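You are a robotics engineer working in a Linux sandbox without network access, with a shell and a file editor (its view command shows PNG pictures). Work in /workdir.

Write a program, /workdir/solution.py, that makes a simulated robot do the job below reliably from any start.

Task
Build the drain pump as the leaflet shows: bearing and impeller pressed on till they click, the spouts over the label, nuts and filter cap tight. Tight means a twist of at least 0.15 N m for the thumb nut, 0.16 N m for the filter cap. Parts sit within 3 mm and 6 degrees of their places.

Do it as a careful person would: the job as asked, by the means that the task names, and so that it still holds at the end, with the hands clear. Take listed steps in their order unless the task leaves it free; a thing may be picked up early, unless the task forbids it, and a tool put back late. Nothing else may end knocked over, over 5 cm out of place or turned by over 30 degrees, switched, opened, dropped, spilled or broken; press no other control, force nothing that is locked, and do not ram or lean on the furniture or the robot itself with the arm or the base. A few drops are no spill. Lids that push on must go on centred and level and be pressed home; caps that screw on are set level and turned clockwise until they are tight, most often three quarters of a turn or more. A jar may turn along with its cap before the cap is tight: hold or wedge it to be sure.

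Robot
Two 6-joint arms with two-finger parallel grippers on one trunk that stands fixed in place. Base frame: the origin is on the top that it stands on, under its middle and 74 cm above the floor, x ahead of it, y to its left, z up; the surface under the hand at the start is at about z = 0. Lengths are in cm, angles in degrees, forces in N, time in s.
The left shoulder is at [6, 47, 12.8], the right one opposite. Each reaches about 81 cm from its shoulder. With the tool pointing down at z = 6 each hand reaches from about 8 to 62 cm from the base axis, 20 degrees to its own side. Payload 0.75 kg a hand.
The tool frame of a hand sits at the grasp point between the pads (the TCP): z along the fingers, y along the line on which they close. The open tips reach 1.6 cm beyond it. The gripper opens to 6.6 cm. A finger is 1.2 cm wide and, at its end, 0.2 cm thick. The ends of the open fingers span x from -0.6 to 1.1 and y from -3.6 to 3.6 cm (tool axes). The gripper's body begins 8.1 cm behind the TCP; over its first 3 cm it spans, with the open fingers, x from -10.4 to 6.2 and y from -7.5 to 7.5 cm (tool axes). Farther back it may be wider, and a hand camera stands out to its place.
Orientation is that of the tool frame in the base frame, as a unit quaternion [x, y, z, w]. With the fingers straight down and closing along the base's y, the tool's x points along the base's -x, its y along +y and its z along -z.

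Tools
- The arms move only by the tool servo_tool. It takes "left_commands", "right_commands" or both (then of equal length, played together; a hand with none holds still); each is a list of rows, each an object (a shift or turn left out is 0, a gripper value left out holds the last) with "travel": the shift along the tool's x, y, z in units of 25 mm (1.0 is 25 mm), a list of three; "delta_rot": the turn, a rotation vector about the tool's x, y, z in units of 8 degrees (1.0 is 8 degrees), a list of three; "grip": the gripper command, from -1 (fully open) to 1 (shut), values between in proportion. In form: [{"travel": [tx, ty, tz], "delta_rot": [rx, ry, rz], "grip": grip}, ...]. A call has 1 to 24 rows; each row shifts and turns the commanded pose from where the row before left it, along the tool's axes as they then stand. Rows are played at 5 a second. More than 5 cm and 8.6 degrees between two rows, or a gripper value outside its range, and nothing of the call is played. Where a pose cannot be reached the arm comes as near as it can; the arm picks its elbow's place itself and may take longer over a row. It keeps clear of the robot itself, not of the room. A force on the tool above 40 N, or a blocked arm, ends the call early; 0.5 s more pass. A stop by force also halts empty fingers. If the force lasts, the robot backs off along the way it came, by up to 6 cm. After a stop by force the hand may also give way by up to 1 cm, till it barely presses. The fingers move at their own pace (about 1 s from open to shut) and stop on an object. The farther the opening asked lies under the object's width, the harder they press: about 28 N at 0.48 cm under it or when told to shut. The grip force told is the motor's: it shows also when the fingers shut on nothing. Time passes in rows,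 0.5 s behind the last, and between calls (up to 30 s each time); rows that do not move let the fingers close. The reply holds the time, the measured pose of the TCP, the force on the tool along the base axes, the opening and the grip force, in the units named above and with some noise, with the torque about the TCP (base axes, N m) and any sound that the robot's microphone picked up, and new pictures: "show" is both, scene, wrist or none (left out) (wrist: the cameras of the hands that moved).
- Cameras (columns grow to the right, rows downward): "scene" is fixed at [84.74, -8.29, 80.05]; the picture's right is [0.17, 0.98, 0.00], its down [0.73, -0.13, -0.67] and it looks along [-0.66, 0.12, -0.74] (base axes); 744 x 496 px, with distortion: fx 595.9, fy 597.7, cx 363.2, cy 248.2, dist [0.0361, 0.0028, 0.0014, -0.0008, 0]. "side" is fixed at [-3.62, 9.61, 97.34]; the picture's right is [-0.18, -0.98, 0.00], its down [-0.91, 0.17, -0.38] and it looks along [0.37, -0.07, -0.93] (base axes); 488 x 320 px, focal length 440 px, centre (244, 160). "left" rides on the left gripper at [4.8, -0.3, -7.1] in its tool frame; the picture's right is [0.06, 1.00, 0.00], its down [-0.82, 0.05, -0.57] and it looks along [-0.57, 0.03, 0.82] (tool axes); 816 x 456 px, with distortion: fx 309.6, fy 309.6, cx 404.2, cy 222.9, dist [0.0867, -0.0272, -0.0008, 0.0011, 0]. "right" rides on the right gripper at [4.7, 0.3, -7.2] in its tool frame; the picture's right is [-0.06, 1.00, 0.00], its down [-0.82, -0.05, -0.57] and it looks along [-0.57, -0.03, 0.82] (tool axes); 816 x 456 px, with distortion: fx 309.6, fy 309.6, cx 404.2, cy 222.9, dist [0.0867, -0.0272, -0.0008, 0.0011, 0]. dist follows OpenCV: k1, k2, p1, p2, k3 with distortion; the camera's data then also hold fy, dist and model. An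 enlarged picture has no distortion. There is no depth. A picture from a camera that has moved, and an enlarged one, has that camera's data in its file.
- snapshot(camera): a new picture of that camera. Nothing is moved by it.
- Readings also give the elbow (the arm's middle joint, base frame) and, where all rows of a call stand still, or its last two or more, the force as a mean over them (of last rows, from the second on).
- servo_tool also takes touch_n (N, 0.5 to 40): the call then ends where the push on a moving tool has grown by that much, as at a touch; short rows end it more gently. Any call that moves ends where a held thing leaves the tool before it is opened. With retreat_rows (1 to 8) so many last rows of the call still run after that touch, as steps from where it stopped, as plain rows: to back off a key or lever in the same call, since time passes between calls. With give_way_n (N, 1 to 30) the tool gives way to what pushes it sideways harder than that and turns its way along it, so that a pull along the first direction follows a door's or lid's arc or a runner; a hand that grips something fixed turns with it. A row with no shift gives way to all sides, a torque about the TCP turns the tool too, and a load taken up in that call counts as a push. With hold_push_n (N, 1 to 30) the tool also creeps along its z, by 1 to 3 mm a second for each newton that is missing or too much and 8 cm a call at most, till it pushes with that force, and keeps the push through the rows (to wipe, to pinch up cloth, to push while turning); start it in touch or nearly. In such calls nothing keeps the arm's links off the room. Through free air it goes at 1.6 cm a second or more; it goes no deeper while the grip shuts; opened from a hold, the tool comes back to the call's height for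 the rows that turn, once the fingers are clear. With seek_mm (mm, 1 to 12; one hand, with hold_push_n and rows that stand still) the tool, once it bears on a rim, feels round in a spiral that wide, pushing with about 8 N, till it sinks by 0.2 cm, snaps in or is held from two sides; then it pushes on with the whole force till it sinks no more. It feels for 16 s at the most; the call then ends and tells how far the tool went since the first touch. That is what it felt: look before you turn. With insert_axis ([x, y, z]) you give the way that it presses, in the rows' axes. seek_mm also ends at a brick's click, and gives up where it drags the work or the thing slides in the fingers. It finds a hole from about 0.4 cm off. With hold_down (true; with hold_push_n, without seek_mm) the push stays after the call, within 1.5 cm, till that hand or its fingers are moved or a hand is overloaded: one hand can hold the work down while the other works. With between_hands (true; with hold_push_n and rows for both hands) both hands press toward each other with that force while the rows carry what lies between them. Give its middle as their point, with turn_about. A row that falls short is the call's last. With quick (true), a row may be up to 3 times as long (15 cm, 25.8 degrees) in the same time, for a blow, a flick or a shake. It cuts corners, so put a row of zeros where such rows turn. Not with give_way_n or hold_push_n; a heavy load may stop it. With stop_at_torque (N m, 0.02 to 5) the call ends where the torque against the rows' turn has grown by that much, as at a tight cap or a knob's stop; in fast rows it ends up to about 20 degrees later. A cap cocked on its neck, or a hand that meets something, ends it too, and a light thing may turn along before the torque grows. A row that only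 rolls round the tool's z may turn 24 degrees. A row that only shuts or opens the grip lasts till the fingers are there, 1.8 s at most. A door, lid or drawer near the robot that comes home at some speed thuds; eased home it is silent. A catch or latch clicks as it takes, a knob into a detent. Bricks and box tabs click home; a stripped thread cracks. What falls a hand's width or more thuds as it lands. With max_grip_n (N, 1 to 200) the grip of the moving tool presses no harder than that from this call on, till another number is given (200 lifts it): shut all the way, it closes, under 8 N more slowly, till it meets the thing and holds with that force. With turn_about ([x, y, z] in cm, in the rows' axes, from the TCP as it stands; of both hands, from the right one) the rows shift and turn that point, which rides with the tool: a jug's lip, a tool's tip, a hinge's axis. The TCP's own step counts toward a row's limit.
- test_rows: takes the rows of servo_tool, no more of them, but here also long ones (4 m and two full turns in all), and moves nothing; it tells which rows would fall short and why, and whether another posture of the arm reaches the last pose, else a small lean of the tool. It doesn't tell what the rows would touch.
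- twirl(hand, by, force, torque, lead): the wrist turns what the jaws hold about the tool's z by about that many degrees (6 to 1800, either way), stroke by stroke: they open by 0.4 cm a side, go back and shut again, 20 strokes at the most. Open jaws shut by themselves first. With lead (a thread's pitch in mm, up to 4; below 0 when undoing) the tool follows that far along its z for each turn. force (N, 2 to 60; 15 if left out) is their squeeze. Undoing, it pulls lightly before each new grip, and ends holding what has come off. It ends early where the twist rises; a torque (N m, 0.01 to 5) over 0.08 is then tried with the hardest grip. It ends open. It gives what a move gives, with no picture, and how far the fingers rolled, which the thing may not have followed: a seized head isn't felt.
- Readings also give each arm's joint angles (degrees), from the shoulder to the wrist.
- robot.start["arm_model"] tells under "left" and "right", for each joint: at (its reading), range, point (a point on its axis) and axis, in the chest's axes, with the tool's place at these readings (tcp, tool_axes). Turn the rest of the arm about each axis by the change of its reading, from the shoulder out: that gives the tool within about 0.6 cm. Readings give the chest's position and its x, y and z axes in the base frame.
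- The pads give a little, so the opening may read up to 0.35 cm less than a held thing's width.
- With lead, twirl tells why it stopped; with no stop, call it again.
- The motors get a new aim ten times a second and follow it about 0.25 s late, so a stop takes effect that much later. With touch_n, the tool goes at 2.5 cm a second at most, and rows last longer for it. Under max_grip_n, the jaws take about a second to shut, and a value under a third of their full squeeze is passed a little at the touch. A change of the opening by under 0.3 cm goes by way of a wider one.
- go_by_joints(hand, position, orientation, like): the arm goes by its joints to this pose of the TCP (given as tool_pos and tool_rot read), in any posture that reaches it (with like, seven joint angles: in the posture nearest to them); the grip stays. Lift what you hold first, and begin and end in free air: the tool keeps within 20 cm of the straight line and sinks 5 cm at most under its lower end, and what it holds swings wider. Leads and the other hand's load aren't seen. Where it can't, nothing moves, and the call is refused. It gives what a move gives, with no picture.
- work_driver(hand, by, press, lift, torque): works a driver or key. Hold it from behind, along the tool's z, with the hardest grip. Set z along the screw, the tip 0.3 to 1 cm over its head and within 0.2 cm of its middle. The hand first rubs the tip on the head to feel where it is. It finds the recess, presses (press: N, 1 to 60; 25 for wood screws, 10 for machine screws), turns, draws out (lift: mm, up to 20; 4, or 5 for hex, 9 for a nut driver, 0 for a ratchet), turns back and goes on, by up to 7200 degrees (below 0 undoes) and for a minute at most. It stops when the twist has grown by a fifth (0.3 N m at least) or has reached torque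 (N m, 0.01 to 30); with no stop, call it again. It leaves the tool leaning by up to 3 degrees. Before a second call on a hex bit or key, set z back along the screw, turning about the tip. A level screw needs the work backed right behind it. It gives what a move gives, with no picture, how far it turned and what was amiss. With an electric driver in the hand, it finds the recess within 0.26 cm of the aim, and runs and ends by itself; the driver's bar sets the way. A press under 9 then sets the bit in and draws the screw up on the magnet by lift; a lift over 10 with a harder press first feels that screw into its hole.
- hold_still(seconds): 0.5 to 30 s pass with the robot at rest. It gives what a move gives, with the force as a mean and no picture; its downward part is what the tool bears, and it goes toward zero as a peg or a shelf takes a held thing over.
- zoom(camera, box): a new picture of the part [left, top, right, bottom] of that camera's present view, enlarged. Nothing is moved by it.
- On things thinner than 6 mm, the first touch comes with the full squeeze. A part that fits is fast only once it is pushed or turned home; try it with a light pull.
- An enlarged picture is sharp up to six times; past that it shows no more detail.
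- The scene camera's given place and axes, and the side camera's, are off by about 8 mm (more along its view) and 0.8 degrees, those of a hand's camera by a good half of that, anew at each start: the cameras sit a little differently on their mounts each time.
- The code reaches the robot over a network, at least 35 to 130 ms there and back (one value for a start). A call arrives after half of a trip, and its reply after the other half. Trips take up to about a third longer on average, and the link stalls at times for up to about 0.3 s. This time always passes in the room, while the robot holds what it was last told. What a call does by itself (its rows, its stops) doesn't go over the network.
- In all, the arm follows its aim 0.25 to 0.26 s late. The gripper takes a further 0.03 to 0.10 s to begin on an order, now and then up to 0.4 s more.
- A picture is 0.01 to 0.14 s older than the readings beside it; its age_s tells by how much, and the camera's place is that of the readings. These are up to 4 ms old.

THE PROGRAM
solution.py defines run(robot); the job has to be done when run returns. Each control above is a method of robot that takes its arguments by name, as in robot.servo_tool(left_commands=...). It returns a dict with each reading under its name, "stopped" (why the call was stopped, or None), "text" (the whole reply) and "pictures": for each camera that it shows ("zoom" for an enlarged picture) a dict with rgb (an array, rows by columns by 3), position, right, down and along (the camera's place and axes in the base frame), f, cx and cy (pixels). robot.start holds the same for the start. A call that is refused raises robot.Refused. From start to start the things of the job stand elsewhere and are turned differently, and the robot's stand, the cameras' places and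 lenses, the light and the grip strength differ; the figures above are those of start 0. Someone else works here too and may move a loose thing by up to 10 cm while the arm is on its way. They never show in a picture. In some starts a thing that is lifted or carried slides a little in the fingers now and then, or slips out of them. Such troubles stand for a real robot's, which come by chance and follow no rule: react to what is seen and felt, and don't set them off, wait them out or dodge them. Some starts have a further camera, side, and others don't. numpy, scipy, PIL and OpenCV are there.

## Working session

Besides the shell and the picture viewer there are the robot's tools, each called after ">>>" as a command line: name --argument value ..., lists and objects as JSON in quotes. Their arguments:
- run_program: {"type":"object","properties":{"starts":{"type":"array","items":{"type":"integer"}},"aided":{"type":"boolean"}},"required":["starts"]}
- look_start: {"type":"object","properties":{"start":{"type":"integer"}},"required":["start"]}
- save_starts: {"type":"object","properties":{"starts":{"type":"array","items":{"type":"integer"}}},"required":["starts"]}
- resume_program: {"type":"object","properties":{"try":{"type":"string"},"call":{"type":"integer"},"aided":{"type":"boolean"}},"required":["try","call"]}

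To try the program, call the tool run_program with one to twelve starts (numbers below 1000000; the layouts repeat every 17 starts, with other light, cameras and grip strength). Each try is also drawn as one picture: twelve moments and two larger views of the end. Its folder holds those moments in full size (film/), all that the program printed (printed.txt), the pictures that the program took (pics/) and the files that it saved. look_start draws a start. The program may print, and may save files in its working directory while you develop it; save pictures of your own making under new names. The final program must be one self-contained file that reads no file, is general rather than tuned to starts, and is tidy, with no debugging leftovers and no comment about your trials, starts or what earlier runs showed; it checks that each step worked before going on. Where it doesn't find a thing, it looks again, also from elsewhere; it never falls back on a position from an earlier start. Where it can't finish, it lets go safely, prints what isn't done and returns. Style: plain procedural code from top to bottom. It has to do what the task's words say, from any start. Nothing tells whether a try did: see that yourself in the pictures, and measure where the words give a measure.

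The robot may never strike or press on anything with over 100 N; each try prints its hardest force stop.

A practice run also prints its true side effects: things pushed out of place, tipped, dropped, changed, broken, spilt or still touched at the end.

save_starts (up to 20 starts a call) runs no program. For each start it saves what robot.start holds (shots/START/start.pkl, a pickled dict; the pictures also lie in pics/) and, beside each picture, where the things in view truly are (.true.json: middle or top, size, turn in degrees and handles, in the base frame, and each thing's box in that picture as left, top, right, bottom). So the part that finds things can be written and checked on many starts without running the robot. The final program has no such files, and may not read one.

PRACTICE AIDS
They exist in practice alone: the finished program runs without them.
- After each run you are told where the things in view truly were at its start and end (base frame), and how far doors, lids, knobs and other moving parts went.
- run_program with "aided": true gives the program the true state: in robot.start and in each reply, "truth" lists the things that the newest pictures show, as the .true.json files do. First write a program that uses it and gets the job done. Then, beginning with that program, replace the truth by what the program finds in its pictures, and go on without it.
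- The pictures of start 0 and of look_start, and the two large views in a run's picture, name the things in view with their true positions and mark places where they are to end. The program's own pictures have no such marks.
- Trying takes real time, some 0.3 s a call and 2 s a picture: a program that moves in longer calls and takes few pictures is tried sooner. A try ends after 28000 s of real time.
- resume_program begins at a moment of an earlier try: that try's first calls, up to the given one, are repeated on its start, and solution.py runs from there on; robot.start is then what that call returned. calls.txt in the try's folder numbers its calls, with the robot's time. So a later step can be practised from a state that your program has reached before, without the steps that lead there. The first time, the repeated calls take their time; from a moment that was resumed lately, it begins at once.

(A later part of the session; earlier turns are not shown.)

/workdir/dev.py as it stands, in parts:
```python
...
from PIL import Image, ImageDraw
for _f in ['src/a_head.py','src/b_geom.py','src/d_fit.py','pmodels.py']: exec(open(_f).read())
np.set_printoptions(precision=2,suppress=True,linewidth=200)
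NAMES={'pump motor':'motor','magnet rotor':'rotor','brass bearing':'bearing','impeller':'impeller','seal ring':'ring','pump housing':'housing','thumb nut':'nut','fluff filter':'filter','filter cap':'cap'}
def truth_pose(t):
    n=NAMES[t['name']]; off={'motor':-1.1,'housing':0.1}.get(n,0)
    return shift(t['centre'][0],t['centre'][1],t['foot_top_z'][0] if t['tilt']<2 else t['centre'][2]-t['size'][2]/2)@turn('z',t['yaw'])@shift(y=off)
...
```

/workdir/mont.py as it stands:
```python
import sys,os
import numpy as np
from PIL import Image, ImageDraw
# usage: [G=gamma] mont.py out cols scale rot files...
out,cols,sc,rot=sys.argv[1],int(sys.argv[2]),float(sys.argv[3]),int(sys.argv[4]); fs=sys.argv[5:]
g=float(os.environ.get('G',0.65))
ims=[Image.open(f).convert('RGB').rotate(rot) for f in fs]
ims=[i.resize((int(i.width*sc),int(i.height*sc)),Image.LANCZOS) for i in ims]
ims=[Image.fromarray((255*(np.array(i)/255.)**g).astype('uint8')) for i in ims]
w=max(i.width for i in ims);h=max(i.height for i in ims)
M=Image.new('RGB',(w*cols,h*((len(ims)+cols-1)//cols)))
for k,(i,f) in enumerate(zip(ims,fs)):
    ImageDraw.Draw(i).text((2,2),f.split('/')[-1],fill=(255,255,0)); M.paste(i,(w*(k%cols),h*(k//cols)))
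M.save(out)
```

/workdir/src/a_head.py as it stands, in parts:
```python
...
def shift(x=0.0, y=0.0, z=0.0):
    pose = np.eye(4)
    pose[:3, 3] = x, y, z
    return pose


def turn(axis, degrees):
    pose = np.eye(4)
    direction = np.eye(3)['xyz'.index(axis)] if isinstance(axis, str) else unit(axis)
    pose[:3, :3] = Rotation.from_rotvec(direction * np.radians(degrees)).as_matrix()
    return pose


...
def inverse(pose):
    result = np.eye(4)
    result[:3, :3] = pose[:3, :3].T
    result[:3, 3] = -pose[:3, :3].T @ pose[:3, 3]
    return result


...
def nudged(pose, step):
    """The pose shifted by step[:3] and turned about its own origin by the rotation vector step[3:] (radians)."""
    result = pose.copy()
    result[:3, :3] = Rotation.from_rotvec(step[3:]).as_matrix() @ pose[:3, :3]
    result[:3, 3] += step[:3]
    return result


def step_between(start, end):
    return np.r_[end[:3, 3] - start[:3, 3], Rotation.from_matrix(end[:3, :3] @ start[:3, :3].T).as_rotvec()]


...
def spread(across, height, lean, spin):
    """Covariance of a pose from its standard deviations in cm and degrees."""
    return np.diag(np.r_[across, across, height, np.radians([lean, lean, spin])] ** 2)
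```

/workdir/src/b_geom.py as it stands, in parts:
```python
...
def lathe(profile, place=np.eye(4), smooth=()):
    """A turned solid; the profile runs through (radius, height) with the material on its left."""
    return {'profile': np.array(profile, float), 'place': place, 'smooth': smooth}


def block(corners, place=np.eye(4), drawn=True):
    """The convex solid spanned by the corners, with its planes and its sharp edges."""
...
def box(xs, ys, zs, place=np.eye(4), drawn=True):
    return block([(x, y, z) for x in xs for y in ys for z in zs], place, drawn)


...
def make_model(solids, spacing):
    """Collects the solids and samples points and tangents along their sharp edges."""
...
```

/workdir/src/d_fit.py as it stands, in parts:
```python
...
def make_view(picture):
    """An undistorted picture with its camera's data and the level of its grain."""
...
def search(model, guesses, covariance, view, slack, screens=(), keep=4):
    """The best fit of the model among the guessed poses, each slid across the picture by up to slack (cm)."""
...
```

>>> run_program --starts '[0,7,8,15]' --aided true

```text
start 0: the program ran to its end; ended at 179 s after 162 calls; force stops 0; side effects: none; picture: runs/005_start0/film.png
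truly, at the start (base frame, cm): pump motor middle [27.2, 5.6, 5.6], turned 97.0 degrees; magnet rotor middle [27.6, 18.1, 4.0], turned -60.0 degrees; seal ring middle [34.3, 19.2, 2.0], turned -89.0 degrees; pump housing middle [40.6, -14.3, 4.7], turned -84.0 degrees; fluff filter middle [16.7, 34.2, 3.5], turned 163.0 degrees; brass bearing middle [34.7, 26.0, 1.5], turned 25.0 degrees; impeller middle [41.0, 19.5, 1.7], turned 29.0 degrees; thumb nut middle [22.3, -32.2, 1.7], turned 97.0 degrees; thumb nut middle [37.9, -3.2, 1.7], turned 132.0 degrees; thumb nut middle [16.9, -24.1, 1.7], turned 46.0 degrees; filter cap middle [24.1, -7.9, 2.9], turned -147.0 degrees; drain pump kit board middle [43.1, 0.8, 0.9], turned -89.0 degrees; leaflet middle [60.2, 1.1, 14.2], turned -89.0 degrees
truly, at the end (base frame, cm): pump motor middle [27.2, 5.6, 5.6], turned 97.0 degrees; magnet rotor middle [27.6, 18.1, 4.0], turned -60.0 degrees; seal ring middle [34.3, 19.2, 2.0], turned -89.0 degrees; pump housing middle [40.6, -14.3, 4.7], turned -84.0 degrees; fluff filter middle [16.7, 34.2, 3.5], turned 163.0 degrees; brass bearing middle [34.7, 26.0, 1.5], turned 25.0 degrees; impeller middle [41.0, 19.5, 1.7], turned 29.0 degrees; thumb nut middle [22.3, -32.2, 1.7], turned 97.0 degrees; thumb nut middle [37.9, -3.2, 1.7], turned 132.0 degrees; thumb nut middle [16.9, -24.1, 1.7], turned 46.0 degrees; filter cap middle [24.1, -7.9, 2.9], turned -147.0 degrees

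start 7: the program ran to its end; ended at 180 s after 162 calls; force stops 0; side effects: none; picture: runs/005_start7/film.png
truly, at the start (base frame, cm): pump motor middle [23.8, -3.5, 5.6], turned -166.0 degrees; magnet rotor middle [24.9, -22.1, 4.0], turned -50.0 degrees; seal ring middle [34.1, 14.8, 2.0], turned -91.0 degrees; pump housing middle [37.4, -24.3, 4.7], turned -91.0 degrees; fluff filter middle [29.3, 30.8, 3.5], turned 5.0 degrees; brass bearing middle [25.8, 23.4, 1.5], turned 54.0 degrees; impeller middle [18.1, 24.1, 1.7], turned 129.0 degrees; thumb nut middle [26.8, -42.6, 1.7], turned -94.0 degrees; thumb nut middle [40.6, 3.8, 1.7], turned -9.0 degrees; thumb nut middle [36.1, -15.0, 1.7], turned -113.0 degrees; filter cap middle [18.1, -35.8, 2.9], turned 109.0 degrees; drain pump kit board middle [42.3, -3.8, 0.9], turned -91.0 degrees; leaflet middle [59.4, -4.1, 14.2], turned -91.0 degrees
truly, at the end (base frame, cm): pump motor middle [23.8, -3.5, 5.6], turned -166.0 degrees; magnet rotor middle [24.9, -22.1, 4.0], turned -50.0 degrees; seal ring middle [34.1, 14.8, 2.0], turned -91.0 degrees; pump housing middle [37.4, -24.3, 4.7], turned -91.0 degrees; fluff filter middle [29.3, 30.8, 3.5], turned 5.0 degrees; brass bearing middle [25.8, 23.4, 1.5], turned 54.0 degrees; impeller middle [18.1, 24.1, 1.7], turned 129.0 degrees; thumb nut middle [26.8, -42.6, 1.7], turned -94.0 degrees; thumb nut middle [40.6, 3.8, 1.7], turned -9.0 degrees; thumb nut middle [36.1, -15.0, 1.7], turned -113.0 degrees; filter cap middle [18.1, -35.8, 2.9], turned 109.0 degrees; drain pump kit board middle [42.3, -3.8, 0.9], turned -91.0 degrees

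start 8: the program ran to its end; ended at 179 s after 162 calls; force stops 0; side effects: none; picture: runs/005_start8/film.png
truly, at the start (base frame, cm): pump motor middle [21.8, -10.8, 5.6], turned 180.0 degrees; magnet rotor middle [30.4, 3.3, 4.0], turned -1.0 degrees; seal ring middle [32.1, 11.1, 2.0], turned -87.0 degrees; pump housing middle [31.6, -37.2, 4.7], turned 18.0 degrees; fluff filter middle [34.6, 26.9, 3.5], turned -150.0 degrees; brass bearing middle [26.2, 24.3, 1.5], turned -114.0 degrees; impeller middle [43.7, 1.6, 1.7], turned -86.0 degrees; thumb nut middle [43.6, -34.3, 1.7], turned 56.0 degrees; thumb nut middle [19.7, -23.1, 1.7], turned -69.0 degrees; thumb nut middle [14.8, -32.6, 1.0], turned 137.0 degrees; filter cap middle [40.3, -13.8, 2.9], turned -110.0 degrees; drain pump kit board middle [41.5, -7.0, 0.9], turned -87.0 degrees; leaflet middle [58.6, -6.1, 14.2], turned -87.0 degrees
truly, at the end (base frame, cm): pump motor middle [21.8, -10.8, 5.6], turned 180.0 degrees; magnet rotor middle [30.4, 3.3, 4.0], turned -1.0 degrees; seal ring middle [32.1, 11.1, 2.0], turned -87.0 degrees; pump housing middle [31.6, -37.2, 4.7], turned 18.0 degrees; fluff filter middle [34.6, 26.9, 3.5], turned -150.0 degrees; brass bearing middle [26.2, 24.3, 1.5], turned -114.0 degrees; impeller middle [43.7, 1.6, 1.7], turned -86.0 degrees; thumb nut middle [43.6, -34.3, 1.7], turned 56.0 degrees; thumb nut middle [19.7, -23.1, 1.7], turned -69.0 degrees; thumb nut middle [14.8, -32.6, 1.0], turned 137.0 degrees; filter cap middle [40.3, -13.8, 2.9], turned -110.0 degrees; drain pump kit board middle [41.5, -7.0, 0.9], turned -87.0 degrees

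start 15: the program ran to its end; ended at 175 s after 162 calls; force stops 0; side effects: none; picture: runs/005_start15/film.png
truly, at the start (base frame, cm): pump motor middle [32.0, -4.0, 5.6], turned -121.0 degrees; magnet rotor middle [29.8, 11.0, 4.0], turned 16.0 degrees; seal ring middle [34.3, 16.9, 2.0], turned -90.0 degrees; pump housing middle [38.5, -22.1, 4.7], turned -90.0 degrees; fluff filter middle [23.5, 23.0, 3.5], turned 163.0 degrees; brass bearing middle [17.1, 4.7, 1.5], turned -63.0 degrees; impeller middle [20.4, -6.2, 1.7], turned -97.0 degrees; thumb nut middle [18.6, 12.4, 1.7], turned 46.0 degrees; thumb nut middle [17.8, -13.9, 1.7], turned 8.0 degrees; thumb nut middle [17.0, -27.6, 1.7], turned 117.0 degrees; filter cap middle [36.4, -36.5, 2.9], turned 51.0 degrees; drain pump kit board middle [42.9, -1.6, 0.9], turned -90.0 degrees; leaflet middle [60.0, -1.5, 14.2], turned -90.0 degrees
truly, at the end (base frame, cm): pump motor middle [32.0, -4.0, 5.6], turned -121.0 degrees; magnet rotor middle [29.8, 11.0, 4.0], turned 16.0 degrees; seal ring middle [34.3, 16.9, 2.0], turned -90.0 degrees; pump housing middle [38.5, -22.1, 4.7], turned -90.0 degrees; fluff filter middle [23.5, 23.0, 3.5], turned 163.0 degrees; brass bearing middle [17.1, 4.7, 1.5], turned -63.0 degrees; impeller middle [20.4, -6.2, 1.7], turned -97.0 degrees; thumb nut middle [18.6, 12.4, 1.7], turned 46.0 degrees; thumb nut middle [17.8, -13.9, 1.7], turned 8.0 degrees; thumb nut middle [17.0, -27.6, 1.7], turned 117.0 degrees; filter cap middle [36.4, -36.5, 2.9], turned 51.0 degrees
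```

```bash
cd /workdir; df -h . | tail -1; du -sh runs; cat > src/c_models.py <<'EOF'
# ---------------------------------------------------------------- the parts of the kit

POST_CIRCLE = 5.6
POSTS = [turn('z', angle) @ shift(y=POST_CIRCLE) for angle in (0, 120, 240)]


def motor_solids():
    """The origin lies under the bore; the label faces -y."""
    corners = [(5.8, 6.2), (-5.8, 6.2), (-5.8, -4.0), (5.8, -4.0)]
    plate = [(x + 0.78 * np.cos(a), y + 0.78 * np.sin(a), z) for k, (x, y) in enumerate(corners)
             for a in np.radians(90 * k + np.arange(0, 91, 22.5)) for z in (0.03, 0.28)]
    solids = [block(plate),
              lathe([(0, 4.0), (3.7, 4.0), (3.7, 4.59), (2.7, 4.59), (2.7, 5.28), (2.58, 5.4), (2.39, 5.4), (2.39, 4.59),
                     (1.065, 4.59), (1.065, 0.4), (0, 0.4)], smooth=(9,)),
              box((-2.2, 2.2), (-2, 2), (0.3, 3.9), drawn=False),
              box((-3.1, 3.1), (-4.0, -1.2), (0.3, 3.4), drawn=False),
              box((-2.44, 2.44), (-4.78, -4.03), (0.3, 2.84))]
    for post in POSTS:
        solids.append(lathe([(0.59, 0.3), (0.59, 7.63), (0.293, 7.63), (0.293, 9.2), (0.193, 9.3), (0, 9.3)], post, (3,)))
        solids.append(box((-0.385, 0.385), (-2.0, -0.4), (4.02, 4.585), post))
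    return solids


def housing_solids():
    """The spouts face -y."""
    solids = [lathe([(0, 0.06), (3.5, 0.06), (3.5, 3.33), (3.3, 3.5), (2.5, 3.5), (2.5, 7.59), (1.98, 7.59), (1.98, 3.5),
                     (1.25, 3.5), (1.25, 0.5), (0, 0.5)], smooth=(3, 7, 9))]
    for post in POSTS:
        solids.append(lathe([(0.354, 3.1), (1.005, 3.1), (1.005, 3.47), (0.354, 3.47), (0.354, 3.1)], post))
        solids.append(box((-0.79, 0.79), (-2.5, -0.6), (3.105, 3.465), post))
        solids.append(box((-0.76, 0.76), (-2.5, -0.6), (3.05, 3.52), post, drawn=False))
    for height, radius, end in ((5.1, 1.4, 6.2), (1.8, 1.0, 6.77)):
        solids.append(lathe([(radius, 2.2), (radius, end - 0.62), (radius + 0.12, end - 0.6), (radius, end),
                             (radius - 0.21, end), (radius - 0.21, 2.2)], shift(z=height) @ turn('x', 90), (0, 1, 5)))
    return solids


MODELS = {
    'motor': make_model(motor_solids(), 0.25),
    'rotor': make_model([lathe([(0, 0.03), (0.945, 0.03), (0.945, 3.55), (0.298, 3.56), (0.298, 6.12), (0.208, 6.2),
                                (0, 6.2)], smooth=(4,))], 0.1),
    'bearing': make_model([lathe([(0.327, 0), (0.95, 0), (0.95, 0.37), (1.375, 0.37), (1.375, 1.12), (1.295, 1.2),
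                                  (0.327, 1.2), (0.327, 0)])], 0.08),
    'impeller': make_model([lathe([(0, 0.03), (1.7, 0.03), (1.7, 0.285), (0.6, 0.285), (0.6, 1.57), (0, 1.57)])]
                           + [box((0.4, 1.695), (-0.113, 0.113), (0.285, 1.51), turn('z', a)) for a in (0, 90, 180, 270)], 0.1),
    'ring': make_model([lathe([(2.755, 0.07), (3.1, 0.07), (3.1, 0.43), (2.755, 0.43), (2.755, 0.07)])], 0.2),
    'housing': make_model(housing_solids(), 0.2),
    'nut': make_model([lathe([(0.321, 0), (0.7, 0), (0.7, 0.43), (1.07, 0.43), (1.07, 1.52), (0.99, 1.6), (0.321, 1.6),
                              (0.321, 0)])], 0.07),
    'filter': make_model([lathe([(0, 0), (1.754, 0), (1.754, 0.3), (1.754, 3.48), (1.9, 3.48), (1.9, 3.83), (0, 3.83)]),
                          box((-1.09, 1.09), (-0.23, 0.23), (3.83, 5.2))], 0.12),
    'cap': make_model([lathe([(0, 0.05), (2.85, 0.05), (2.85, 2.58), (2.73, 2.7), (0, 2.7)]),
                       box((-2.08, 2.08), (-0.38, 0.38), (2.7, 3.76))], 0.15),
}


EOF
sed -i "s#'src/b_geom.py',#'src/b_geom.py','src/c_models.py',#" dev.py
cat > t3.py <<'EOF'
exec(open('dev.py').read())
OUT=[]
for s in (0,7,8,15):
    st,L=pickle.load(open(f'runs/005_start{s}/log.pkl','rb'))
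    T={t['name']:t for t in st['truth']}
    for name,h,S,z in L:
        if name not in NAMES: continue
        v=make_view(z['pictures']['zoom']); n=NAMES[name]; m=MODELS[n]; p=truth_pose(T[name])
        f=search(m,[p@turn('z',a) for a in (-4,0,4)],spread(2,1,4,4),v,3)
        q=np.array(S[h+'_joint angles'])[[0,1,3,4,5,6]]
        tool=shift(*S[h+'_tool_pos']); tool[:3,:3]=Rotation.from_quat(S[h+'_tool_rot']).as_matrix()
        E=p@inverse(f['pose'])  # world correction
        e=step_between(tool,E@tool); az=(1 if h=='right' else -1)*q[0]; Rz=turn('z',-az)[:3,:3]
        OUT.append(dict(s=s,h=h,n=n,q=q,tool=tool,cam=v['pose'],fit=f,true=p))
        if s in (0,7) and n in('motor','housing'): print(s,h,n[:4],'%.2f'%f['score'],q.round(0),'dp(r,t,z)',Rz@e[:3],'rot',Rz@e[3:]*57.3)
pickle.dump(OUT,open('cal.pkl','wb'))
print(np.sort([o['fit']['score'] for o in OUT])[:20])
EOF
time python3 t3.py; F=($(ls runs/005_start7/pics/*png | grep -v 000_)); python3 mont.py pics/m.png 2 0.8 0 ${F[0]} ${F[1]} ${F[4]} ${F[5]} ${F[8]} ${F[9]}
```

```text
/dev/vda        252G  2.0G   80G   3% /
540M	runs
0 left moto 0.67 [ 59.  30.  58.   7. 103.  34.] dp(r,t,z) [ 0.31  0.67 -0.41] rot [-0.68  0.86  1.02]
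0 left moto 0.66 [ 60.  17.  72.  -1.  92. -44.] dp(r,t,z) [ 0.6  -0.29 -0.33] rot [-0.45  0.84  1.11]
0 left moto 0.66 [ 61.   8.  87.   1.  80. -10.] dp(r,t,z) [ 0.75  0.18 -0.26] rot [-0.71  0.8   0.98]
0 left moto 0.62 [66. 18. 84. -4. 76. 60.] dp(r,t,z) [ 0.08  0.89 -0.28] rot [-1.03  0.51  1.21]
0 left moto 0.63 [63. 24. 70.  2. 92. 23.] dp(r,t,z) [ 0.47  0.58 -0.38] rot [-0.81  0.87  1.12]
0 left moto 0.60 [ 61.  23.  71.  -2.  87. -82.] dp(r,t,z) [ 0.25 -0.67 -0.34] rot [-0.43  0.85  1.16]
0 left moto 0.52 [ 58.   7.  99.   6.  62. -27.] dp(r,t,z) [ 0.83 -0.04 -0.11] rot [-0.94  1.28  1.05]
0 left moto 0.41 [ 60.  -3. 114.   3.  44.  -7.] dp(r,t,z) [ 0.81  0.31 -0.03] rot [-1.23  0.88  1.03]
0 left moto 0.65 [66.  7. 86. -2. 83. 21.] dp(r,t,z) [ 0.51  0.55 -0.3 ] rot [-0.75  0.58  1.19]
0 left moto 0.55 [ 46.  20.  83.  24.  79. -97.] dp(r,t,z) [ 0.23 -0.83  0.13] rot [-0.34  1.24  0.91]
0 left moto 0.57 [ 57.  11.  89.   5.  74. -38.] dp(r,t,z) [ 0.75 -0.22 -0.17] rot [-0.7  1.2  1.1]
0 left moto 0.63 [ 74.  -4. 108. -15.  59.  42.] dp(r,t,z) [ 0.37  0.85 -0.07] rot [-1.17  0.38  1.29]
0 left moto 0.64 [63. 18. 83.  0. 78.  2.] dp(r,t,z) [ 0.64  0.36 -0.3 ] rot [-0.98  0.91  1.13]
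0 left moto 0.52 [ 70.   8. 101. -14.  57.  44.] dp(r,t,z) [ 0.38  0.85 -0.14] rot [-0.92  0.33  1.34]
0 right moto 0.68 [ 68.  49.  30.  -0. 102.  19.] dp(r,t,z) [0.22 0.22 0.44] rot [ 1.98  0.15 -0.51]
0 right moto 0.74 [ 67.  45.  31.  -0. 107. -13.] dp(r,t,z) [0.12 0.4  0.46] rot [ 1.63  0.22 -0.39]
0 right moto 0.70 [ 59.  19.  74.  10.  73. -39.] dp(r,t,z) [-0.05  0.42  0.69] rot [ 1.47  0.16 -0.83]
0 right moto 0.70 [71. 26. 72. -6. 69. 23.] dp(r,t,z) [0.14 0.24 0.49] rot [ 2.03  0.08 -0.82]
0 right moto 0.74 [ 67.  43.  36.   0. 100. -13.] dp(r,t,z) [0.13 0.39 0.48] rot [ 1.7   0.23 -0.45]
0 right moto 0.72 [ 58.  49.  25.  13. 104. -81.] dp(r,t,z) [-0.33  0.31  0.66] rot [ 1.13 -0.03 -0.35]
0 right moto 0.71 [69. 34. 56. -2. 85. 15.] dp(r,t,z) [0.2  0.28 0.48] rot [ 1.97  0.15 -0.73]
0 right moto 0.72 [ 55.  33.  49.  16.  93. -72.] dp(r,t,z) [-0.27  0.38  0.68] rot [ 1.27  0.03 -0.54]
0 right moto 0.70 [ 64.  13.  88.   5.  58. -14.] dp(r,t,z) [0.05 0.36 0.66] rot [ 1.69  0.23 -0.96]
0 right moto 0.73 [75. 22. 69. -8. 79. 38.] dp(r,t,z) [0.2  0.24 0.45] rot [ 1.98 -0.1  -0.79]
0 right moto 0.68 [72. 10. 93. -6. 54. 15.] dp(r,t,z) [0.07 0.29 0.57] rot [ 1.9   0.13 -0.99]
0 right moto 0.72 [ 64.  39.  39.   3.  99. -46.] dp(r,t,z) [-0.04  0.48  0.53] rot [ 1.4   0.19 -0.45]
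0 right moto 0.66 [70. 18. 87. -5. 54. 12.] dp(r,t,z) [0.09 0.25 0.57] rot [ 1.86  0.22 -1.01]
0 right moto 0.72 [ 82.  25.  63. -17.  84.  67.] dp(r,t,z) [0.13 0.13 0.37] rot [ 2.02 -0.3  -0.7 ]
0 right hous 0.82 [ 39.  10.  90.   5.  72. -30.] dp(r,t,z) [0.17 0.34 0.64] rot [ 1.62  0.4  -1.18]
0 right hous 0.76 [ 50.  36.  53. -15. 103. -52.] dp(r,t,z) [0.04 0.44 0.25] rot [ 1.35  0.17 -0.93]
0 right hous 0.81 [44. 18. 80. -0. 81. 10.] dp(r,t,z) [0.32 0.23 0.55] rot [ 1.93  0.24 -1.15]
0 right hous 0.80 [48. 19. 81. -5. 77. 67.] dp(r,t,z) [ 0.25 -0.12  0.5 ] rot [ 2.28 -0.22 -1.15]
0 right hous 0.82 [ 40.  14.  88.   3.  72. -28.] dp(r,t,z) [0.18 0.34 0.64] rot [ 1.6   0.36 -1.25]
0 right hous 0.81 [ 35.  14.  80.   6.  82. -60.] dp(r,t,z) [-0.02  0.38  0.66] rot [ 1.34  0.24 -1.  ]
7 left moto 0.79 [ 68.  33.  47.  -1. 101. -44.] dp(r,t,z) [ 0.67 -0.84 -0.56] rot [ 1.08 -1.76 -1.64]
7 left moto 0.84 [69. 24. 65.  0. 87. -9.] dp(r,t,z) [ 0.86 -0.74 -0.46] rot [ 1.49 -1.85 -1.81]
7 left moto 0.72 [74. 33. 59. -4. 86. 59.] dp(r,t,z) [ 0.84 -0.35 -0.46] rot [ 1.71 -1.59 -1.98]
7 left moto 0.82 [ 70.  43.  37.   3. 106.  23.] dp(r,t,z) [ 0.81 -0.58 -0.64] rot [ 1.36 -2.05 -1.61]
7 left moto 0.76 [ 69.  42.  40.  -2. 100. -82.] dp(r,t,z) [ 0.51 -0.85 -0.55] rot [ 1.   -1.44 -1.67]
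7 left moto 0.74 [ 67.  20.  81.   6.  66. -26.] dp(r,t,z) [ 0.79 -0.81 -0.34] rot [ 1.59 -1.98 -1.91]
7 left moto 0.73 [69. 10. 98.  3. 48. -6.] dp(r,t,z) [ 0.92 -0.79 -0.12] rot [ 2.   -1.92 -2.06]
7 left moto 0.80 [73. 22. 64. -2. 89. 20.] dp(r,t,z) [ 0.97 -0.57 -0.42] rot [ 1.71 -1.85 -1.84]
7 left moto 0.68 [ 56.  35.  60.  24.  86. -91.] dp(r,t,z) [ 0.23 -0.94 -0.52] rot [ 1.2  -2.11 -1.13]
7 left moto 0.74 [ 66.  25.  68.   5.  81. -36.] dp(r,t,z) [ 0.72 -0.87 -0.45] rot [ 1.47 -1.91 -1.75]
7 left moto 0.71 [ 80.   8.  93. -14.  61.  39.] dp(r,t,z) [ 1.14 -0.57 -0.12] rot [ 2.02 -1.39 -2.39]
7 left moto 0.78 [71. 33. 58. -0. 88.  3.] dp(r,t,z) [ 0.88 -0.65 -0.54] rot [ 1.47 -1.85 -1.84]
7 left moto 0.70 [ 76.  21.  84. -12.  62.  41.] dp(r,t,z) [ 1.03 -0.51 -0.23] rot [ 1.88 -1.45 -2.42]
7 left moto 0.68 [ 65.  13.  88.   8.  63. -28.] dp(r,t,z) [ 0.78 -0.85 -0.29] rot [ 1.79 -2.02 -1.71]
7 right moto 0.68 [ 69.  31.  61.  -4.  99. -20.] dp(r,t,z) [0.14 0.03 0.44] rot [ 0.47 -1.73 -4.2 ]
7 right moto 0.67 [ 83.  30.  59. -16.  97. 110.] dp(r,t,z) [-0.09  0.55  0.45] rot [ 0.35 -2.33 -3.89]
7 right moto 0.78 [67. 25. 70.  1. 90. 10.] dp(r,t,z) [-0.03  0.04  0.47] rot [ 0.58 -1.36 -4.4 ]
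7 right moto 0.77 [70. 21. 70.  2. 90. 72.] dp(r,t,z) [-0.18  0.31  0.52] rot [ 0.57 -1.16 -4.41]
7 right moto 0.75 [68. 21. 78.  0. 81. 20.] dp(r,t,z) [-0.08  0.1   0.49] rot [ 0.93 -1.43 -4.44]
7 right moto 0.71 [ 67.  23.  75.  -1.  85. -30.] dp(r,t,z) [0.14 0.   0.48] rot [ 1.14 -1.54 -4.35]
7 right moto 0.72 [ 66.  17.  76.  -0.  88. -15.] dp(r,t,z) [ 0.09 -0.02  0.46] rot [ 1.16 -1.46 -4.37]
7 right moto 0.70 [ 57.   1.  99.  11.  67. -42.] dp(r,t,z) [ 0.15 -0.16  0.52] rot [ 2.29 -0.51 -4.41]
7 right moto 0.75 [ 67.  30.  59.  -1. 102.  -4.] dp(r,t,z) [0.07 0.03 0.46] rot [ 0.32 -1.53 -4.23]
7 right moto 0.80 [ 67.  25.  59.   7. 101.  57.] dp(r,t,z) [-0.16  0.17  0.54] rot [ 0.34 -0.83 -4.34]
7 right moto 0.71 [71.  8. 99. -6. 60. 26.] dp(r,t,z) [-0.14  0.11  0.49] rot [ 2.03 -1.93 -4.27]
7 right moto 0.76 [70. 20. 70.  3. 90. 83.] dp(r,t,z) [-0.17  0.35  0.54] rot [ 0.69 -1.03 -4.41]
7 right moto 0.71 [ 66.  18.  78.   0.  83. -14.] dp(r,t,z) [ 0.05 -0.01  0.48] rot [ 1.18 -1.43 -4.41]
7 right moto 0.70 [ 56.  19.  76.  13.  84. -88.] dp(r,t,z) [0.41 0.03 0.5 ] rot [ 1.46  0.04 -4.41]
7 right hous 0.80 [35.  7. 96.  1. 81.  3.] dp(r,t,z) [-0.14 -0.09  0.4 ] rot [ 0.65 -1.16 -5.23]
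7 right hous 0.80 [33.  8. 97.  6. 78. 61.] dp(r,t,z) [-0.28  0.08  0.44] rot [ 0.42 -0.64 -5.27]
7 right hous 0.81 [ 37.  -1. 109.  -2.  67.  18.] dp(r,t,z) [-0.22 -0.03  0.45] rot [ 1.31 -1.34 -5.22]
7 right hous 0.77 [ 16.  -2. 104.  16.  77. -84.] dp(r,t,z) [ 0.21 -0.17  0.46] rot [ 1.29  0.41 -5.16]
7 right hous 0.79 [ 29. -20. 127.   6.  53. -17.] dp(r,t,z) [-0.13 -0.18  0.51] rot [ 2.61 -0.7  -4.97]
7 right hous 0.86 [ 35.  18.  77.   0. 102.  -1.] dp(r,t,z) [-0.1  -0.1   0.34] rot [-0.35 -1.35 -4.92]
[0.32 0.33 0.37 0.38 0.41 0.47 0.48 0.5  0.5  0.5  0.51 0.52 0.52 0.52 0.54 0.55 0.55 0.55 0.56 0.57]
real	0m38.350s
user	0m37.633s
sys	0m0.764s
```

View /workdir/pics/m.png

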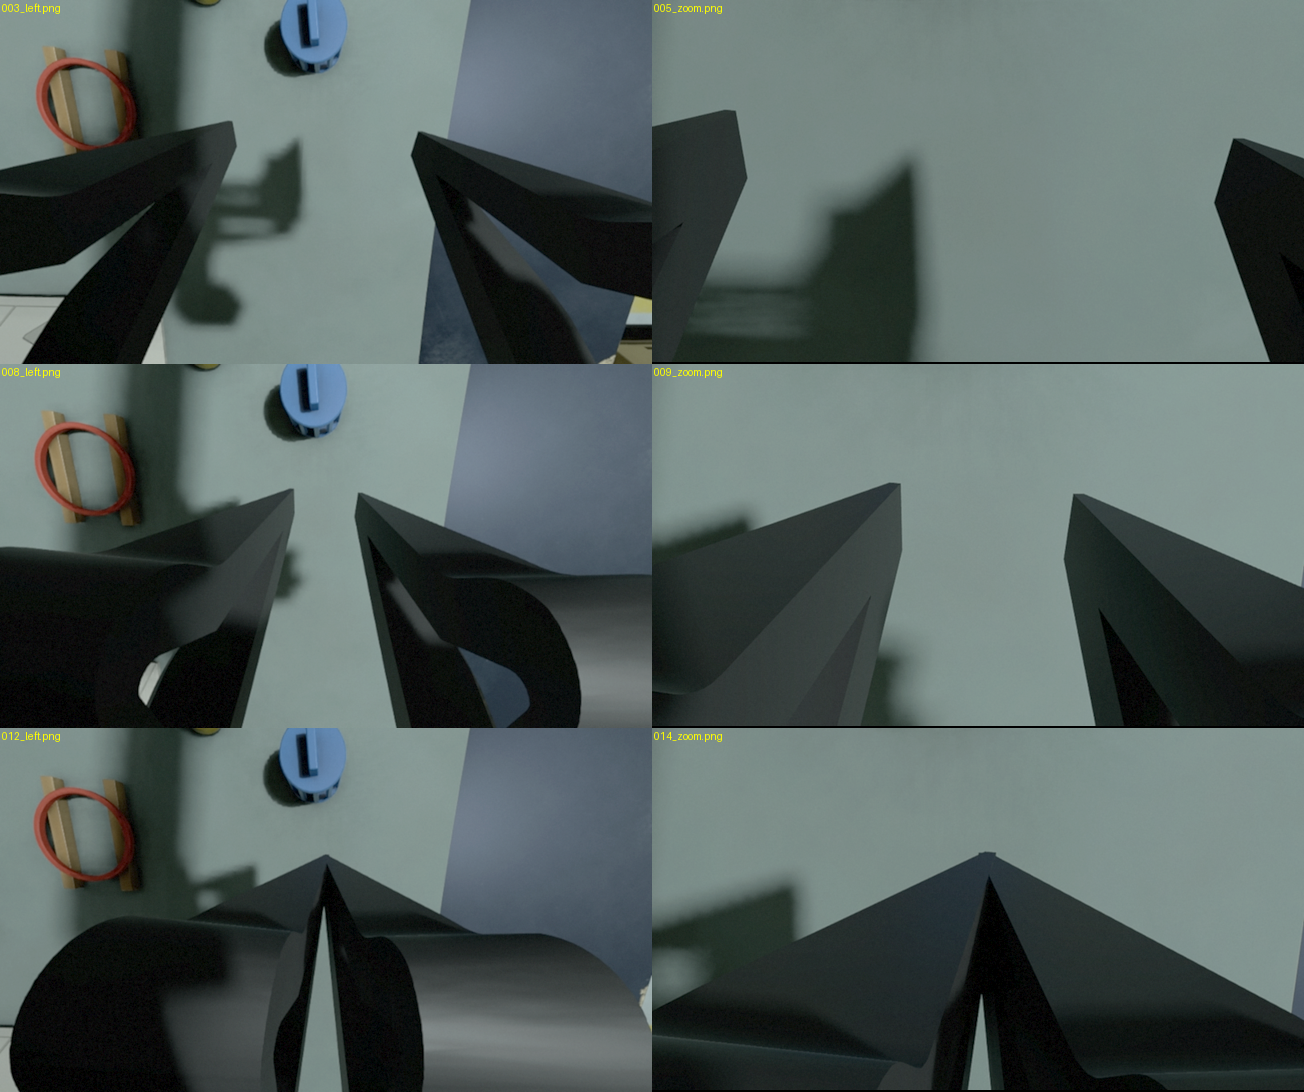

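```bash
cd /workdir; cat > t4.py <<'EOF'
exec(open('dev.py').read())
import importlib.util
K={}; exec(open('src/kin0.py').read(),K)
from scipy.optimize import least_squares
def FK(h,q):
    p,R=K['fk'](h,q); T=shift(*p); T[:3,:3]=R; return T
OUT=pickle.load(open('cal.pkl','rb'))
def model(o,x):
    q=o['q']; h=o['h']; a=np.radians(q[1]+11.2); b=np.radians(q[1]+q[2]); c=np.radians(q[1]+q[2]+q[4])
    dq=x[:6].copy(); dq[1]+=x[12]*(np.sin(a)+.6*np.sin(b)); dq[2]+=x[13]*np.sin(b); dq[4]+=x[14]*np.sin(c)
    dq+=x[20:26]*np.radians(q-[60,20,70,0,90,0])
    T=FK(h,q+dq)@inverse(FK(h,q))@o['tool']
    B=shift(*K['shoulder'](h)); T=nudged(B,np.r_[x[15:18],np.radians(x[18:20]),0])@inverse(B)@T
    return T@nudged(inverse(o['tool'])@o['cam'],np.r_[x[6:9],np.radians(x[9:12])])
for label,sd in [('offsets',[2]*6+[.4]*3+[.5]*3+[1e-4]*14),('flex',[2]*6+[.4]*3+[.5]*3+[1]*3+[1e-4]*11),('base',[2]*6+[.4]*3+[.5]*3+[1]*3+[.3]*5+[1e-4]*6),('all',[2]*6+[.4]*3+[.5]*3+[1]*3+[.3]*5+[1]*6)]:
  print(label); sd=np.array(sd)
  for s in (0,7,8,15):
    for h in ('left','right'):
        O=[o for o in OUT if o['s']==s and o['h']==h and o['fit']['score']>.5]
        def res(x):
            R=[]
            for o in O:
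                e=step_between(o['true'],model(o,x)@inverse(o['cam'])@o['fit']['pose']); e[3:]*=57.3
                if o['n'] not in('motor','housing'): e[5]=0; e[3:]*=.3
                e[[0,1,5]]-=x[26+3*{'motor':0,'housing':1,'filter':1}.get(o['n'],2):][:3]
                R.append(e)
            return np.array(R)
        r=least_squares(lambda x:np.r_[(res(x)/[.05,.05,.05,.15,.15,.15]).ravel(),x[:26]/sd,x[26:]/np.tile([.04,.04,.4],3)],np.zeros(35),loss='soft_l1')
        print(s,h[0],'rms',np.sqrt((res(r.x)**2).mean(0)),'x',r.x[:26][sd>1e-3].round(1) if label=='all' else r.x[:26][sd>1e-3])
EOF
time python3 t4.py
```

```text
offsets
0 l rms [0.05 0.05 0.15 0.2  0.21 0.05] x [-0.29  0.01 -0.17  0.55  0.67  1.06 -0.91  0.27  0.39  0.21  0.31 -0.1 ]
0 r rms [0.03 0.02 0.11 0.05 0.07 0.05] x [-0.52 -0.18 -0.1   1.63  0.05  0.13 -0.33  0.17 -0.31 -0.19  0.45  0.  ]
7 l rms [0.06 0.06 0.13 0.18 0.18 0.03] x [ 1.16  0.03  0.2  -1.29 -1.79 -1.68 -0.28 -0.11  0.44 -0.05 -0.33  0.1 ]
7 r rms [0.03 0.03 0.07 0.11 0.11 0.04] x [-0.04 -0.76  0.69  0.94 -1.13  4.67  0.1  -0.25 -0.22 -0.09 -0.26  0.14]
8 l rms [0.05 0.04 0.19 0.27 0.24 0.07] x [ 0.58  0.37 -0.56 -4.01  2.64 -2.21  0.26 -0.41  0.11  0.53  0.42  0.1 ]
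8 r rms [0.03 0.03 0.1  0.08 0.15 0.04] x [ 1.2   0.48 -0.3  -2.11 -1.06 -3.27  0.47 -0.09 -0.81 -0.01 -0.01 -0.08]
15 l rms [0.05 0.04 0.16 0.17 0.33 0.05] x [-1.31  0.18  0.1   1.48  2.18 -0.8  -1.04 -0.05  0.23  0.14 -0.01  0.06]
15 r rms [0.06 0.1  0.15 1.37 0.95 0.05] x [ 3.25  0.6  -0.48 -7.95 -0.14  1.79 -0.07  0.08 -0.2   0.43 -0.38  0.07]
flex
0 l rms [0.05 0.05 0.14 0.2  0.22 0.05] x [-0.28  0.28  0.41  0.55  0.67  1.03 -0.91  0.27  0.36  0.21  0.31 -0.09 -0.19 -0.65 -0.25]
0 r rms [0.03 0.02 0.11 0.06 0.08 0.05] x [-0.53 -0.4   0.37  1.64  0.03  0.13 -0.33  0.17 -0.29 -0.18  0.46  0.    0.13 -0.41  0.01]
7 l rms [0.05 0.05 0.13 0.18 0.18 0.04] x [ 1.21 -0.21  1.42 -1.28 -1.89 -1.69 -0.29 -0.11  0.4  -0.07 -0.32  0.09  0.13 -1.01 -0.38]
7 r rms [0.02 0.03 0.07 0.11 0.11 0.05] x [-0.04 -0.7   0.41  0.94 -1.27  4.67  0.09 -0.26 -0.3  -0.1  -0.27  0.14 -0.04  0.41 -0.24]
8 l rms [0.07 0.07 0.15 0.29 0.23 0.06] x [ 0.61  2.06 -1.71 -4.06  2.99 -2.17  0.32 -0.39  0.01  0.58  0.25  0.1  -0.88  0.34  0.3 ]
8 r rms [0.03 0.03 0.06 0.07 0.12 0.04] x [ 1.2  -0.2   0.12 -2.09 -1.04 -3.32  0.46 -0.08 -0.78  0.01  0.07 -0.1   0.52 -0.24  0.27]
15 l rms [0.05 0.05 0.13 0.2  0.34 0.04] x [-1.24  1.05 -0.34  1.43  2.3  -0.85 -1.02 -0.01  0.13  0.18 -0.09  0.06 -0.44  0.08  0.02]
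15 r rms [0.06 0.11 0.14 1.38 0.93 0.05] x [ 3.19  1.07  0.18 -7.92 -0.08  1.79 -0.06  0.1  -0.21  0.46 -0.4   0.07 -0.29 -0.84 -0.14]
base
0 l rms [0.05 0.05 0.11 0.2  0.22 0.05] x [ 0.1   0.25  0.6   0.43  0.61  1.08 -0.87  0.25  0.31  0.14  0.29 -0.07 -0.02 -0.57 -0.22  0.33  0.   -0.01 -0.38  0.07]
0 r rms [0.03 0.02 0.11 0.06 0.07 0.05] x [-0.49  0.1   0.07  1.69 -0.08  0.18 -0.35  0.16 -0.29 -0.23  0.48  0.   -0.02 -0.25  0.02 -0.05 -0.15  0.11  0.03 -0.14]
7 l rms [0.04 0.04 0.13 0.16 0.17 0.03] x [ 0.59 -0.2   1.28 -1.09 -1.75 -1.51 -0.31 -0.1   0.34  0.03 -0.29  0.08  0.1  -1.   -0.36 -0.35 -0.19 -0.18  0.08 -0.33]
7 r rms [0.02 0.02 0.09 0.06 0.11 0.03] x [-0.14 -0.86  0.15  0.8  -0.94  4.56  0.11 -0.26 -0.32 -0.07 -0.31  0.15  0.07  0.2  -0.14 -0.15 -0.03 -0.14 -0.09  0.26]
8 l rms [0.02 0.03 0.09 0.26 0.21 0.07] x [ 1.67 -0.75  0.17 -3.98  3.36 -1.9   0.48 -0.5  -0.25  0.39  0.09  0.11 -0.06  0.03 -0.81  1.32 -0.45 -0.73  0.25  0.11]
8 r rms [0.03 0.02 0.07 0.06 0.09 0.02] x [ 0.73  0.14  0.06 -1.96 -1.29 -3.33  0.44 -0.1  -0.69 -0.03  0.07 -0.1   0.29 -0.1   0.26 -0.38  0.09  0.22 -0.1  -0.15]
15 l rms [0.04 0.03 0.1  0.17 0.31 0.05] x [-0.3   0.23  0.03  1.81  2.48 -0.81 -0.98 -0.02  0.07  0.29 -0.1   0.05 -0.02  0.14 -0.23  1.06  0.08 -0.31  0.02 -0.57]
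15 r rms [0.05 0.07 0.09 1.32 0.96 0.06] x [ 2.81  0.23  0.77 -7.49 -0.25  1.93 -0.03  0.03 -0.2   0.26 -0.4   0.08  0.13 -0.37 -0.27  0.36  0.42 -0.13  0.06 -0.82]
all
0 l rms [0.05 0.05 0.09 0.2  0.22 0.05] x [ 0.   0.9  0.9  0.4  0.6  1.1 -0.9  0.3  0.4  0.1  0.3 -0.1 -0.6 -0.6 -0.1  0.3 -0.1 -0.1 -0.6  0.   0.2  0.3 -0.3 -0.2 -0.3  0. ]
0 r rms [0.03 0.02 0.1  0.06 0.07 0.05] x [-0.5  0.2  0.1  1.7  0.2  0.2 -0.4  0.2 -0.3 -0.2  0.5 -0.  -0.4 -0.2 -0.6  0.  -0.1 -0.1  0.  -0.2  0.3  0.2 -0.2  0.2 -0.5 -0. ]
7 l rms [0.04 0.04 0.13 0.15 0.16 0.03] x [ 0.4 -0.4  1.4 -1.1 -1.7 -1.6 -0.3 -0.1  0.4  0.  -0.3  0.1  0.1 -1.  -0.6 -0.4 -0.3 -0.2  0.  -0.3  0.2 -0.2 -0.3 -0.2 -0.5 -0. ]
7 r rms [0.02 0.02 0.05 0.07 0.11 0.03] x [-0.1 -1.2  0.2  0.8 -0.6  4.5  0.1 -0.2 -0.  -0.1 -0.3  0.1  0.   0.4 -0.1 -0.   0.2 -0.1 -0.   0.2  0.7  0.4  0.  -0.3 -0.3  0.1]
8 l rms [0.02 0.02 0.09 0.25 0.19 0.07] x [ 1.7  0.   0.2 -4.   3.1 -1.9  0.5 -0.5  0.1  0.4 -0.1  0.1 -0.8  0.3 -0.   1.3 -0.5 -0.3  0.3  0.1 -0.1  0.5 -0.1 -0.7  0.2 -0. ]
8 r rms [0.02 0.02 0.06 0.06 0.09 0.02] x [ 0.7  1.1 -0.3 -1.9 -1.3 -3.4  0.4 -0.1 -0.5 -0.   0.  -0.1 -0.4  0.1  0.5 -0.4  0.   0.5 -0.2 -0.2 -0.   0.9  0.3 -0.4  0.3  0. ]
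15 l rms [0.04 0.03 0.11 0.15 0.29 0.05] x [-0.4  0.2  0.7  1.8  2.3 -0.8 -1.  -0.   0.2  0.3 -0.2  0.1 -0.2 -0.1  0.   1.   0.  -0.2 -0.  -0.6  0.3 -0.1 -0.4 -0.2 -0.2  0.1]
15 r rms [0.03 0.08 0.08 1.33 0.97 0.06] x [ 2.9  0.1  0.6 -7.4  0.   2.  -0.   0.  -0.   0.3 -0.4  0.1  0.  -0.2 -0.7  0.5  0.5 -0.2  0.1 -0.9  0.4  0.3 -0.  -0.4 -0.5  0. ]
real	2m1.040s
user	2m1.099s
sys	0m0.060s
```

```bash
cd /workdir; cat > t5.py <<'EOF'
s=open('t4.py').read(); exec(s[:s.index('for label')])
sd=np.array([2]*6+[.4]*3+[.5]*3+[1e-4]*14)
for s,h in [(15,'right'),(8,'left'),(15,'left')]:
    O=[o for o in OUT if o['s']==s and o['h']==h and o['fit']['score']>.4 and o['n'] in('motor','housing')]
    def res(x):
        R=[]
        for o in O:
            e=step_between(o['true'],model(o,x)@inverse(o['cam'])@o['fit']['pose']); e[3:]*=57.3; R.append(e)
        return np.array(R)
    x=least_squares(lambda x:np.r_[(res(x)/[.05,.05,.05,.15,.15,.15]).ravel(),x[:26]/sd],np.zeros(26),loss='cauchy').x
    print(s,h,x[:12])
    for o in O:
        def f(d):
            y=x.copy(); y[:6]=d; e=step_between(o['true'],model(o,y)@inverse(o['cam'])@o['fit']['pose']); e[3:]*=20; return e
        print(o['n'][:4],'%.2f'%o['fit']['score'],o['q'].round(0),'pitch %4.0f'%(o['q'][[1,2,4]].sum()-180),least_squares(f,x[:6]).x)
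EOF
python3 t5.py
```

```text
15 right [ 2.86  1.2  -0.87 -7.96 -0.2   2.49 -0.1   0.11 -0.52  0.42 -0.37  0.05]
moto 0.61 [59. 28. 68.  0. 85. 19.] pitch    2 [ 2.74  0.99 -0.48 -7.89 -0.45  2.35]
moto 0.66 [ 59.  31.  62.  -2.  90. -30.] pitch    2 [ 2.77  1.25 -0.97 -7.98 -0.08  2.38]
moto 0.57 [ 58.  25.  65.  -0.  92. -14.] pitch    2 [ 2.78  1.03 -0.55 -7.83 -0.46  2.33]
moto 0.68 [ 49.   7.  92.  11.  68. -42.] pitch  -13 [ 3.11  1.02 -0.44 -8.25 -0.64  2.79]
moto 0.75 [ 59.  41.  40.  -1. 110.  -4.] pitch   11 [ 2.85  1.45 -1.44 -7.99  0.17  2.4 ]
moto 0.79 [ 58.  34.  46.   7. 106.  57.] pitch    6 [ 3.19  1.03 -0.6  -8.35 -0.46  2.79]
moto 0.69 [62. 14. 90. -6. 62. 26.] pitch  -13 [ 2.95  1.12 -0.38 -8.49 -0.58  2.84]
moto 0.60 [61. 28. 57.  3. 95. 83.] pitch   -0 [ 2.93  1.23 -0.92 -7.99 -0.17  2.56]
moto 0.73 [ 47.  26.  65.  13.  88. -86.] pitch   -2 [ 3.    1.44 -1.4  -8.06  0.1   2.64]
moto 0.69 [58. 29. 61. -0. 93.  3.] pitch    3 [ 2.87  1.02 -0.58 -8.04 -0.37  2.49]
moto 0.72 [57. 32. 59.  6. 92. 63.] pitch    3 [ 3.08  1.03 -0.58 -8.29 -0.45  2.75]
moto 0.75 [ 44.  18.  73.  15.  85. -77.] pitch   -4 [ 3.13  1.19 -0.97 -8.14 -0.23  2.79]
hous 0.50 [ 37.  22.  70.  -0. 104.  -0.] pitch   16 [-1.56  2.36 -3.61 -2.59  2.08 -2.03]
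hous 0.50 [35. 21. 76.  5. 97. 20.] pitch   14 [-1.04 -1.03  1.61 -2.76 -2.05 -2.14]
hous 0.71 [ 38.  12.  87.  -6.  84. -60.] pitch    3 [ 3.03  0.92 -0.67 -7.91 -0.05  2.79]
hous 0.47 [ 38.  18.  74.  -1. 101.  -3.] pitch   13 [-2.01  1.39 -2.34 -2.37  0.96 -2.45]
hous 0.52 [37. 11. 83.  2. 93. 22.] pitch    7 [ 0.84  3.01 -3.44 -5.49  2.13  0.09]
8 left [ 0.56  0.97 -1.12 -3.98  2.85 -2.44  0.37 -0.38 -0.16  0.54  0.2   0.09]
moto 0.76 [ 74.  42.  34.   0. 101.  -8.] pitch   -4 [ 0.6   1.33 -2.02 -4.04  3.43 -2.42]
moto 0.65 [ 72.  36.  56.   5.  76. -23.] pitch  -12 [ 0.54  0.93 -1.1  -3.91  2.85 -2.63]
moto 0.68 [73. 22. 81.  2. 53. -6.] pitch  -24 [ 0.51  0.85 -0.61 -3.79  2.26 -2.56]
moto 0.81 [ 77.  43.  27.  -2. 105.  19.] pitch   -5 [ 0.63  1.8  -2.89 -4.13  3.91 -2.38]
moto 0.71 [ 71.  42.  37.   4.  94. -34.] pitch   -7 [ 0.45  1.13 -1.61 -3.88  3.18 -2.44]
moto 0.71 [ 82.  22.  75. -12.  66.  36.] pitch  -17 [ 0.44  1.02 -1.08 -3.89  2.73 -2.65]
moto 0.76 [ 81.  32.  63. -12.  70.  39.] pitch  -15 [ 0.54  1.37 -1.85 -3.91  3.37 -2.6 ]
moto 0.64 [ 69.  26.  69.   8.  70. -26.] pitch  -15 [ 0.53  0.8  -0.7  -3.88  2.48 -2.63]
moto 0.72 [75. 28. 62. -1. 75.  3.] pitch  -15 [ 0.58  0.85 -0.86 -4.03  2.63 -2.41]
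moto 0.77 [78. 40. 47. -6. 84. 29.] pitch   -9 [ 0.63  1.64 -2.49 -4.02  3.75 -2.48]
moto 0.64 [ 68.  34.  61.  13.  72. -42.] pitch  -14 [ 0.52  0.99 -1.11 -3.91  2.82 -2.57]
moto 0.68 [ 70.  44.  36.   6.  93. -44.] pitch   -7 [ 0.5   1.28 -1.93 -3.94  3.38 -2.37]
moto 0.71 [77. 31. 65. -4. 69. 14.] pitch  -15 [ 0.57  0.96 -1.07 -3.93  2.8  -2.46]
moto 0.77 [74. 36. 42.  1. 95. -7.] pitch   -7 [ 0.57  1.15 -1.66 -4.05  3.27 -2.48]
15 left [-1.13  0.72 -0.36  1.38  2.28 -1.63 -1.01  0.09 -0.04  0.33 -0.14  0.07]
moto 0.66 [62. 32. 50.  0. 93. -8.] pitch   -4 [-1.13  0.66 -0.28  1.31  2.24 -1.66]
moto 0.72 [65. 45. 38. -4. 95. 57.] pitch   -2 [-1.05  1.63 -2.14  1.27  3.31 -1.59]
moto 0.57 [ 60.  29.  67.   5.  72. -23.] pitch  -12 [-1.14  0.65 -0.21  1.42  2.18 -1.6 ]
moto 0.48 [62. 16. 89.  2. 50. -6.] pitch  -24 [-1.19  0.78 -0.36  1.56  2.26 -1.74]
moto 0.71 [65. 32. 48. -2. 96. 20.] pitch   -5 [-1.01  0.95 -0.77  1.25  2.58 -1.57]
moto 0.67 [ 49.  46.  39.  24.  94. -86.] pitch   -1 [-1.14  1.37 -1.69  1.45  3.1  -1.33]
moto 0.63 [ 58.  34.  54.   5.  86. -36.] pitch   -6 [-1.11  0.64 -0.3   1.3   2.3  -1.56]
moto 0.62 [ 72.  16.  83. -13.  64.  38.] pitch  -18 [-1.31  0.67 -0.03  1.54  1.88 -1.71]
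moto 0.62 [63. 46. 35.  0. 98.  2.] pitch   -1 [-1.04  1.12 -1.27  1.27  2.92 -1.53]
moto 0.57 [ 58.  20.  78.   8.  66. -27.] pitch  -16 [-1.2   0.74 -0.3   1.52  2.22 -1.76]
moto 0.60 [63. 22. 72. -1. 71.  2.] pitch  -15 [-1.16  0.69 -0.15  1.47  2.07 -1.76]
moto 0.70 [66. 32. 60. -5. 78. 30.] pitch   -9 [-1.11  0.86 -0.53  1.35  2.3  -1.68]
moto 0.69 [ 50.  42.  37.  16.  98. -77.] pitch   -3 [-1.15  1.2  -1.4   1.41  2.85 -1.59]
```

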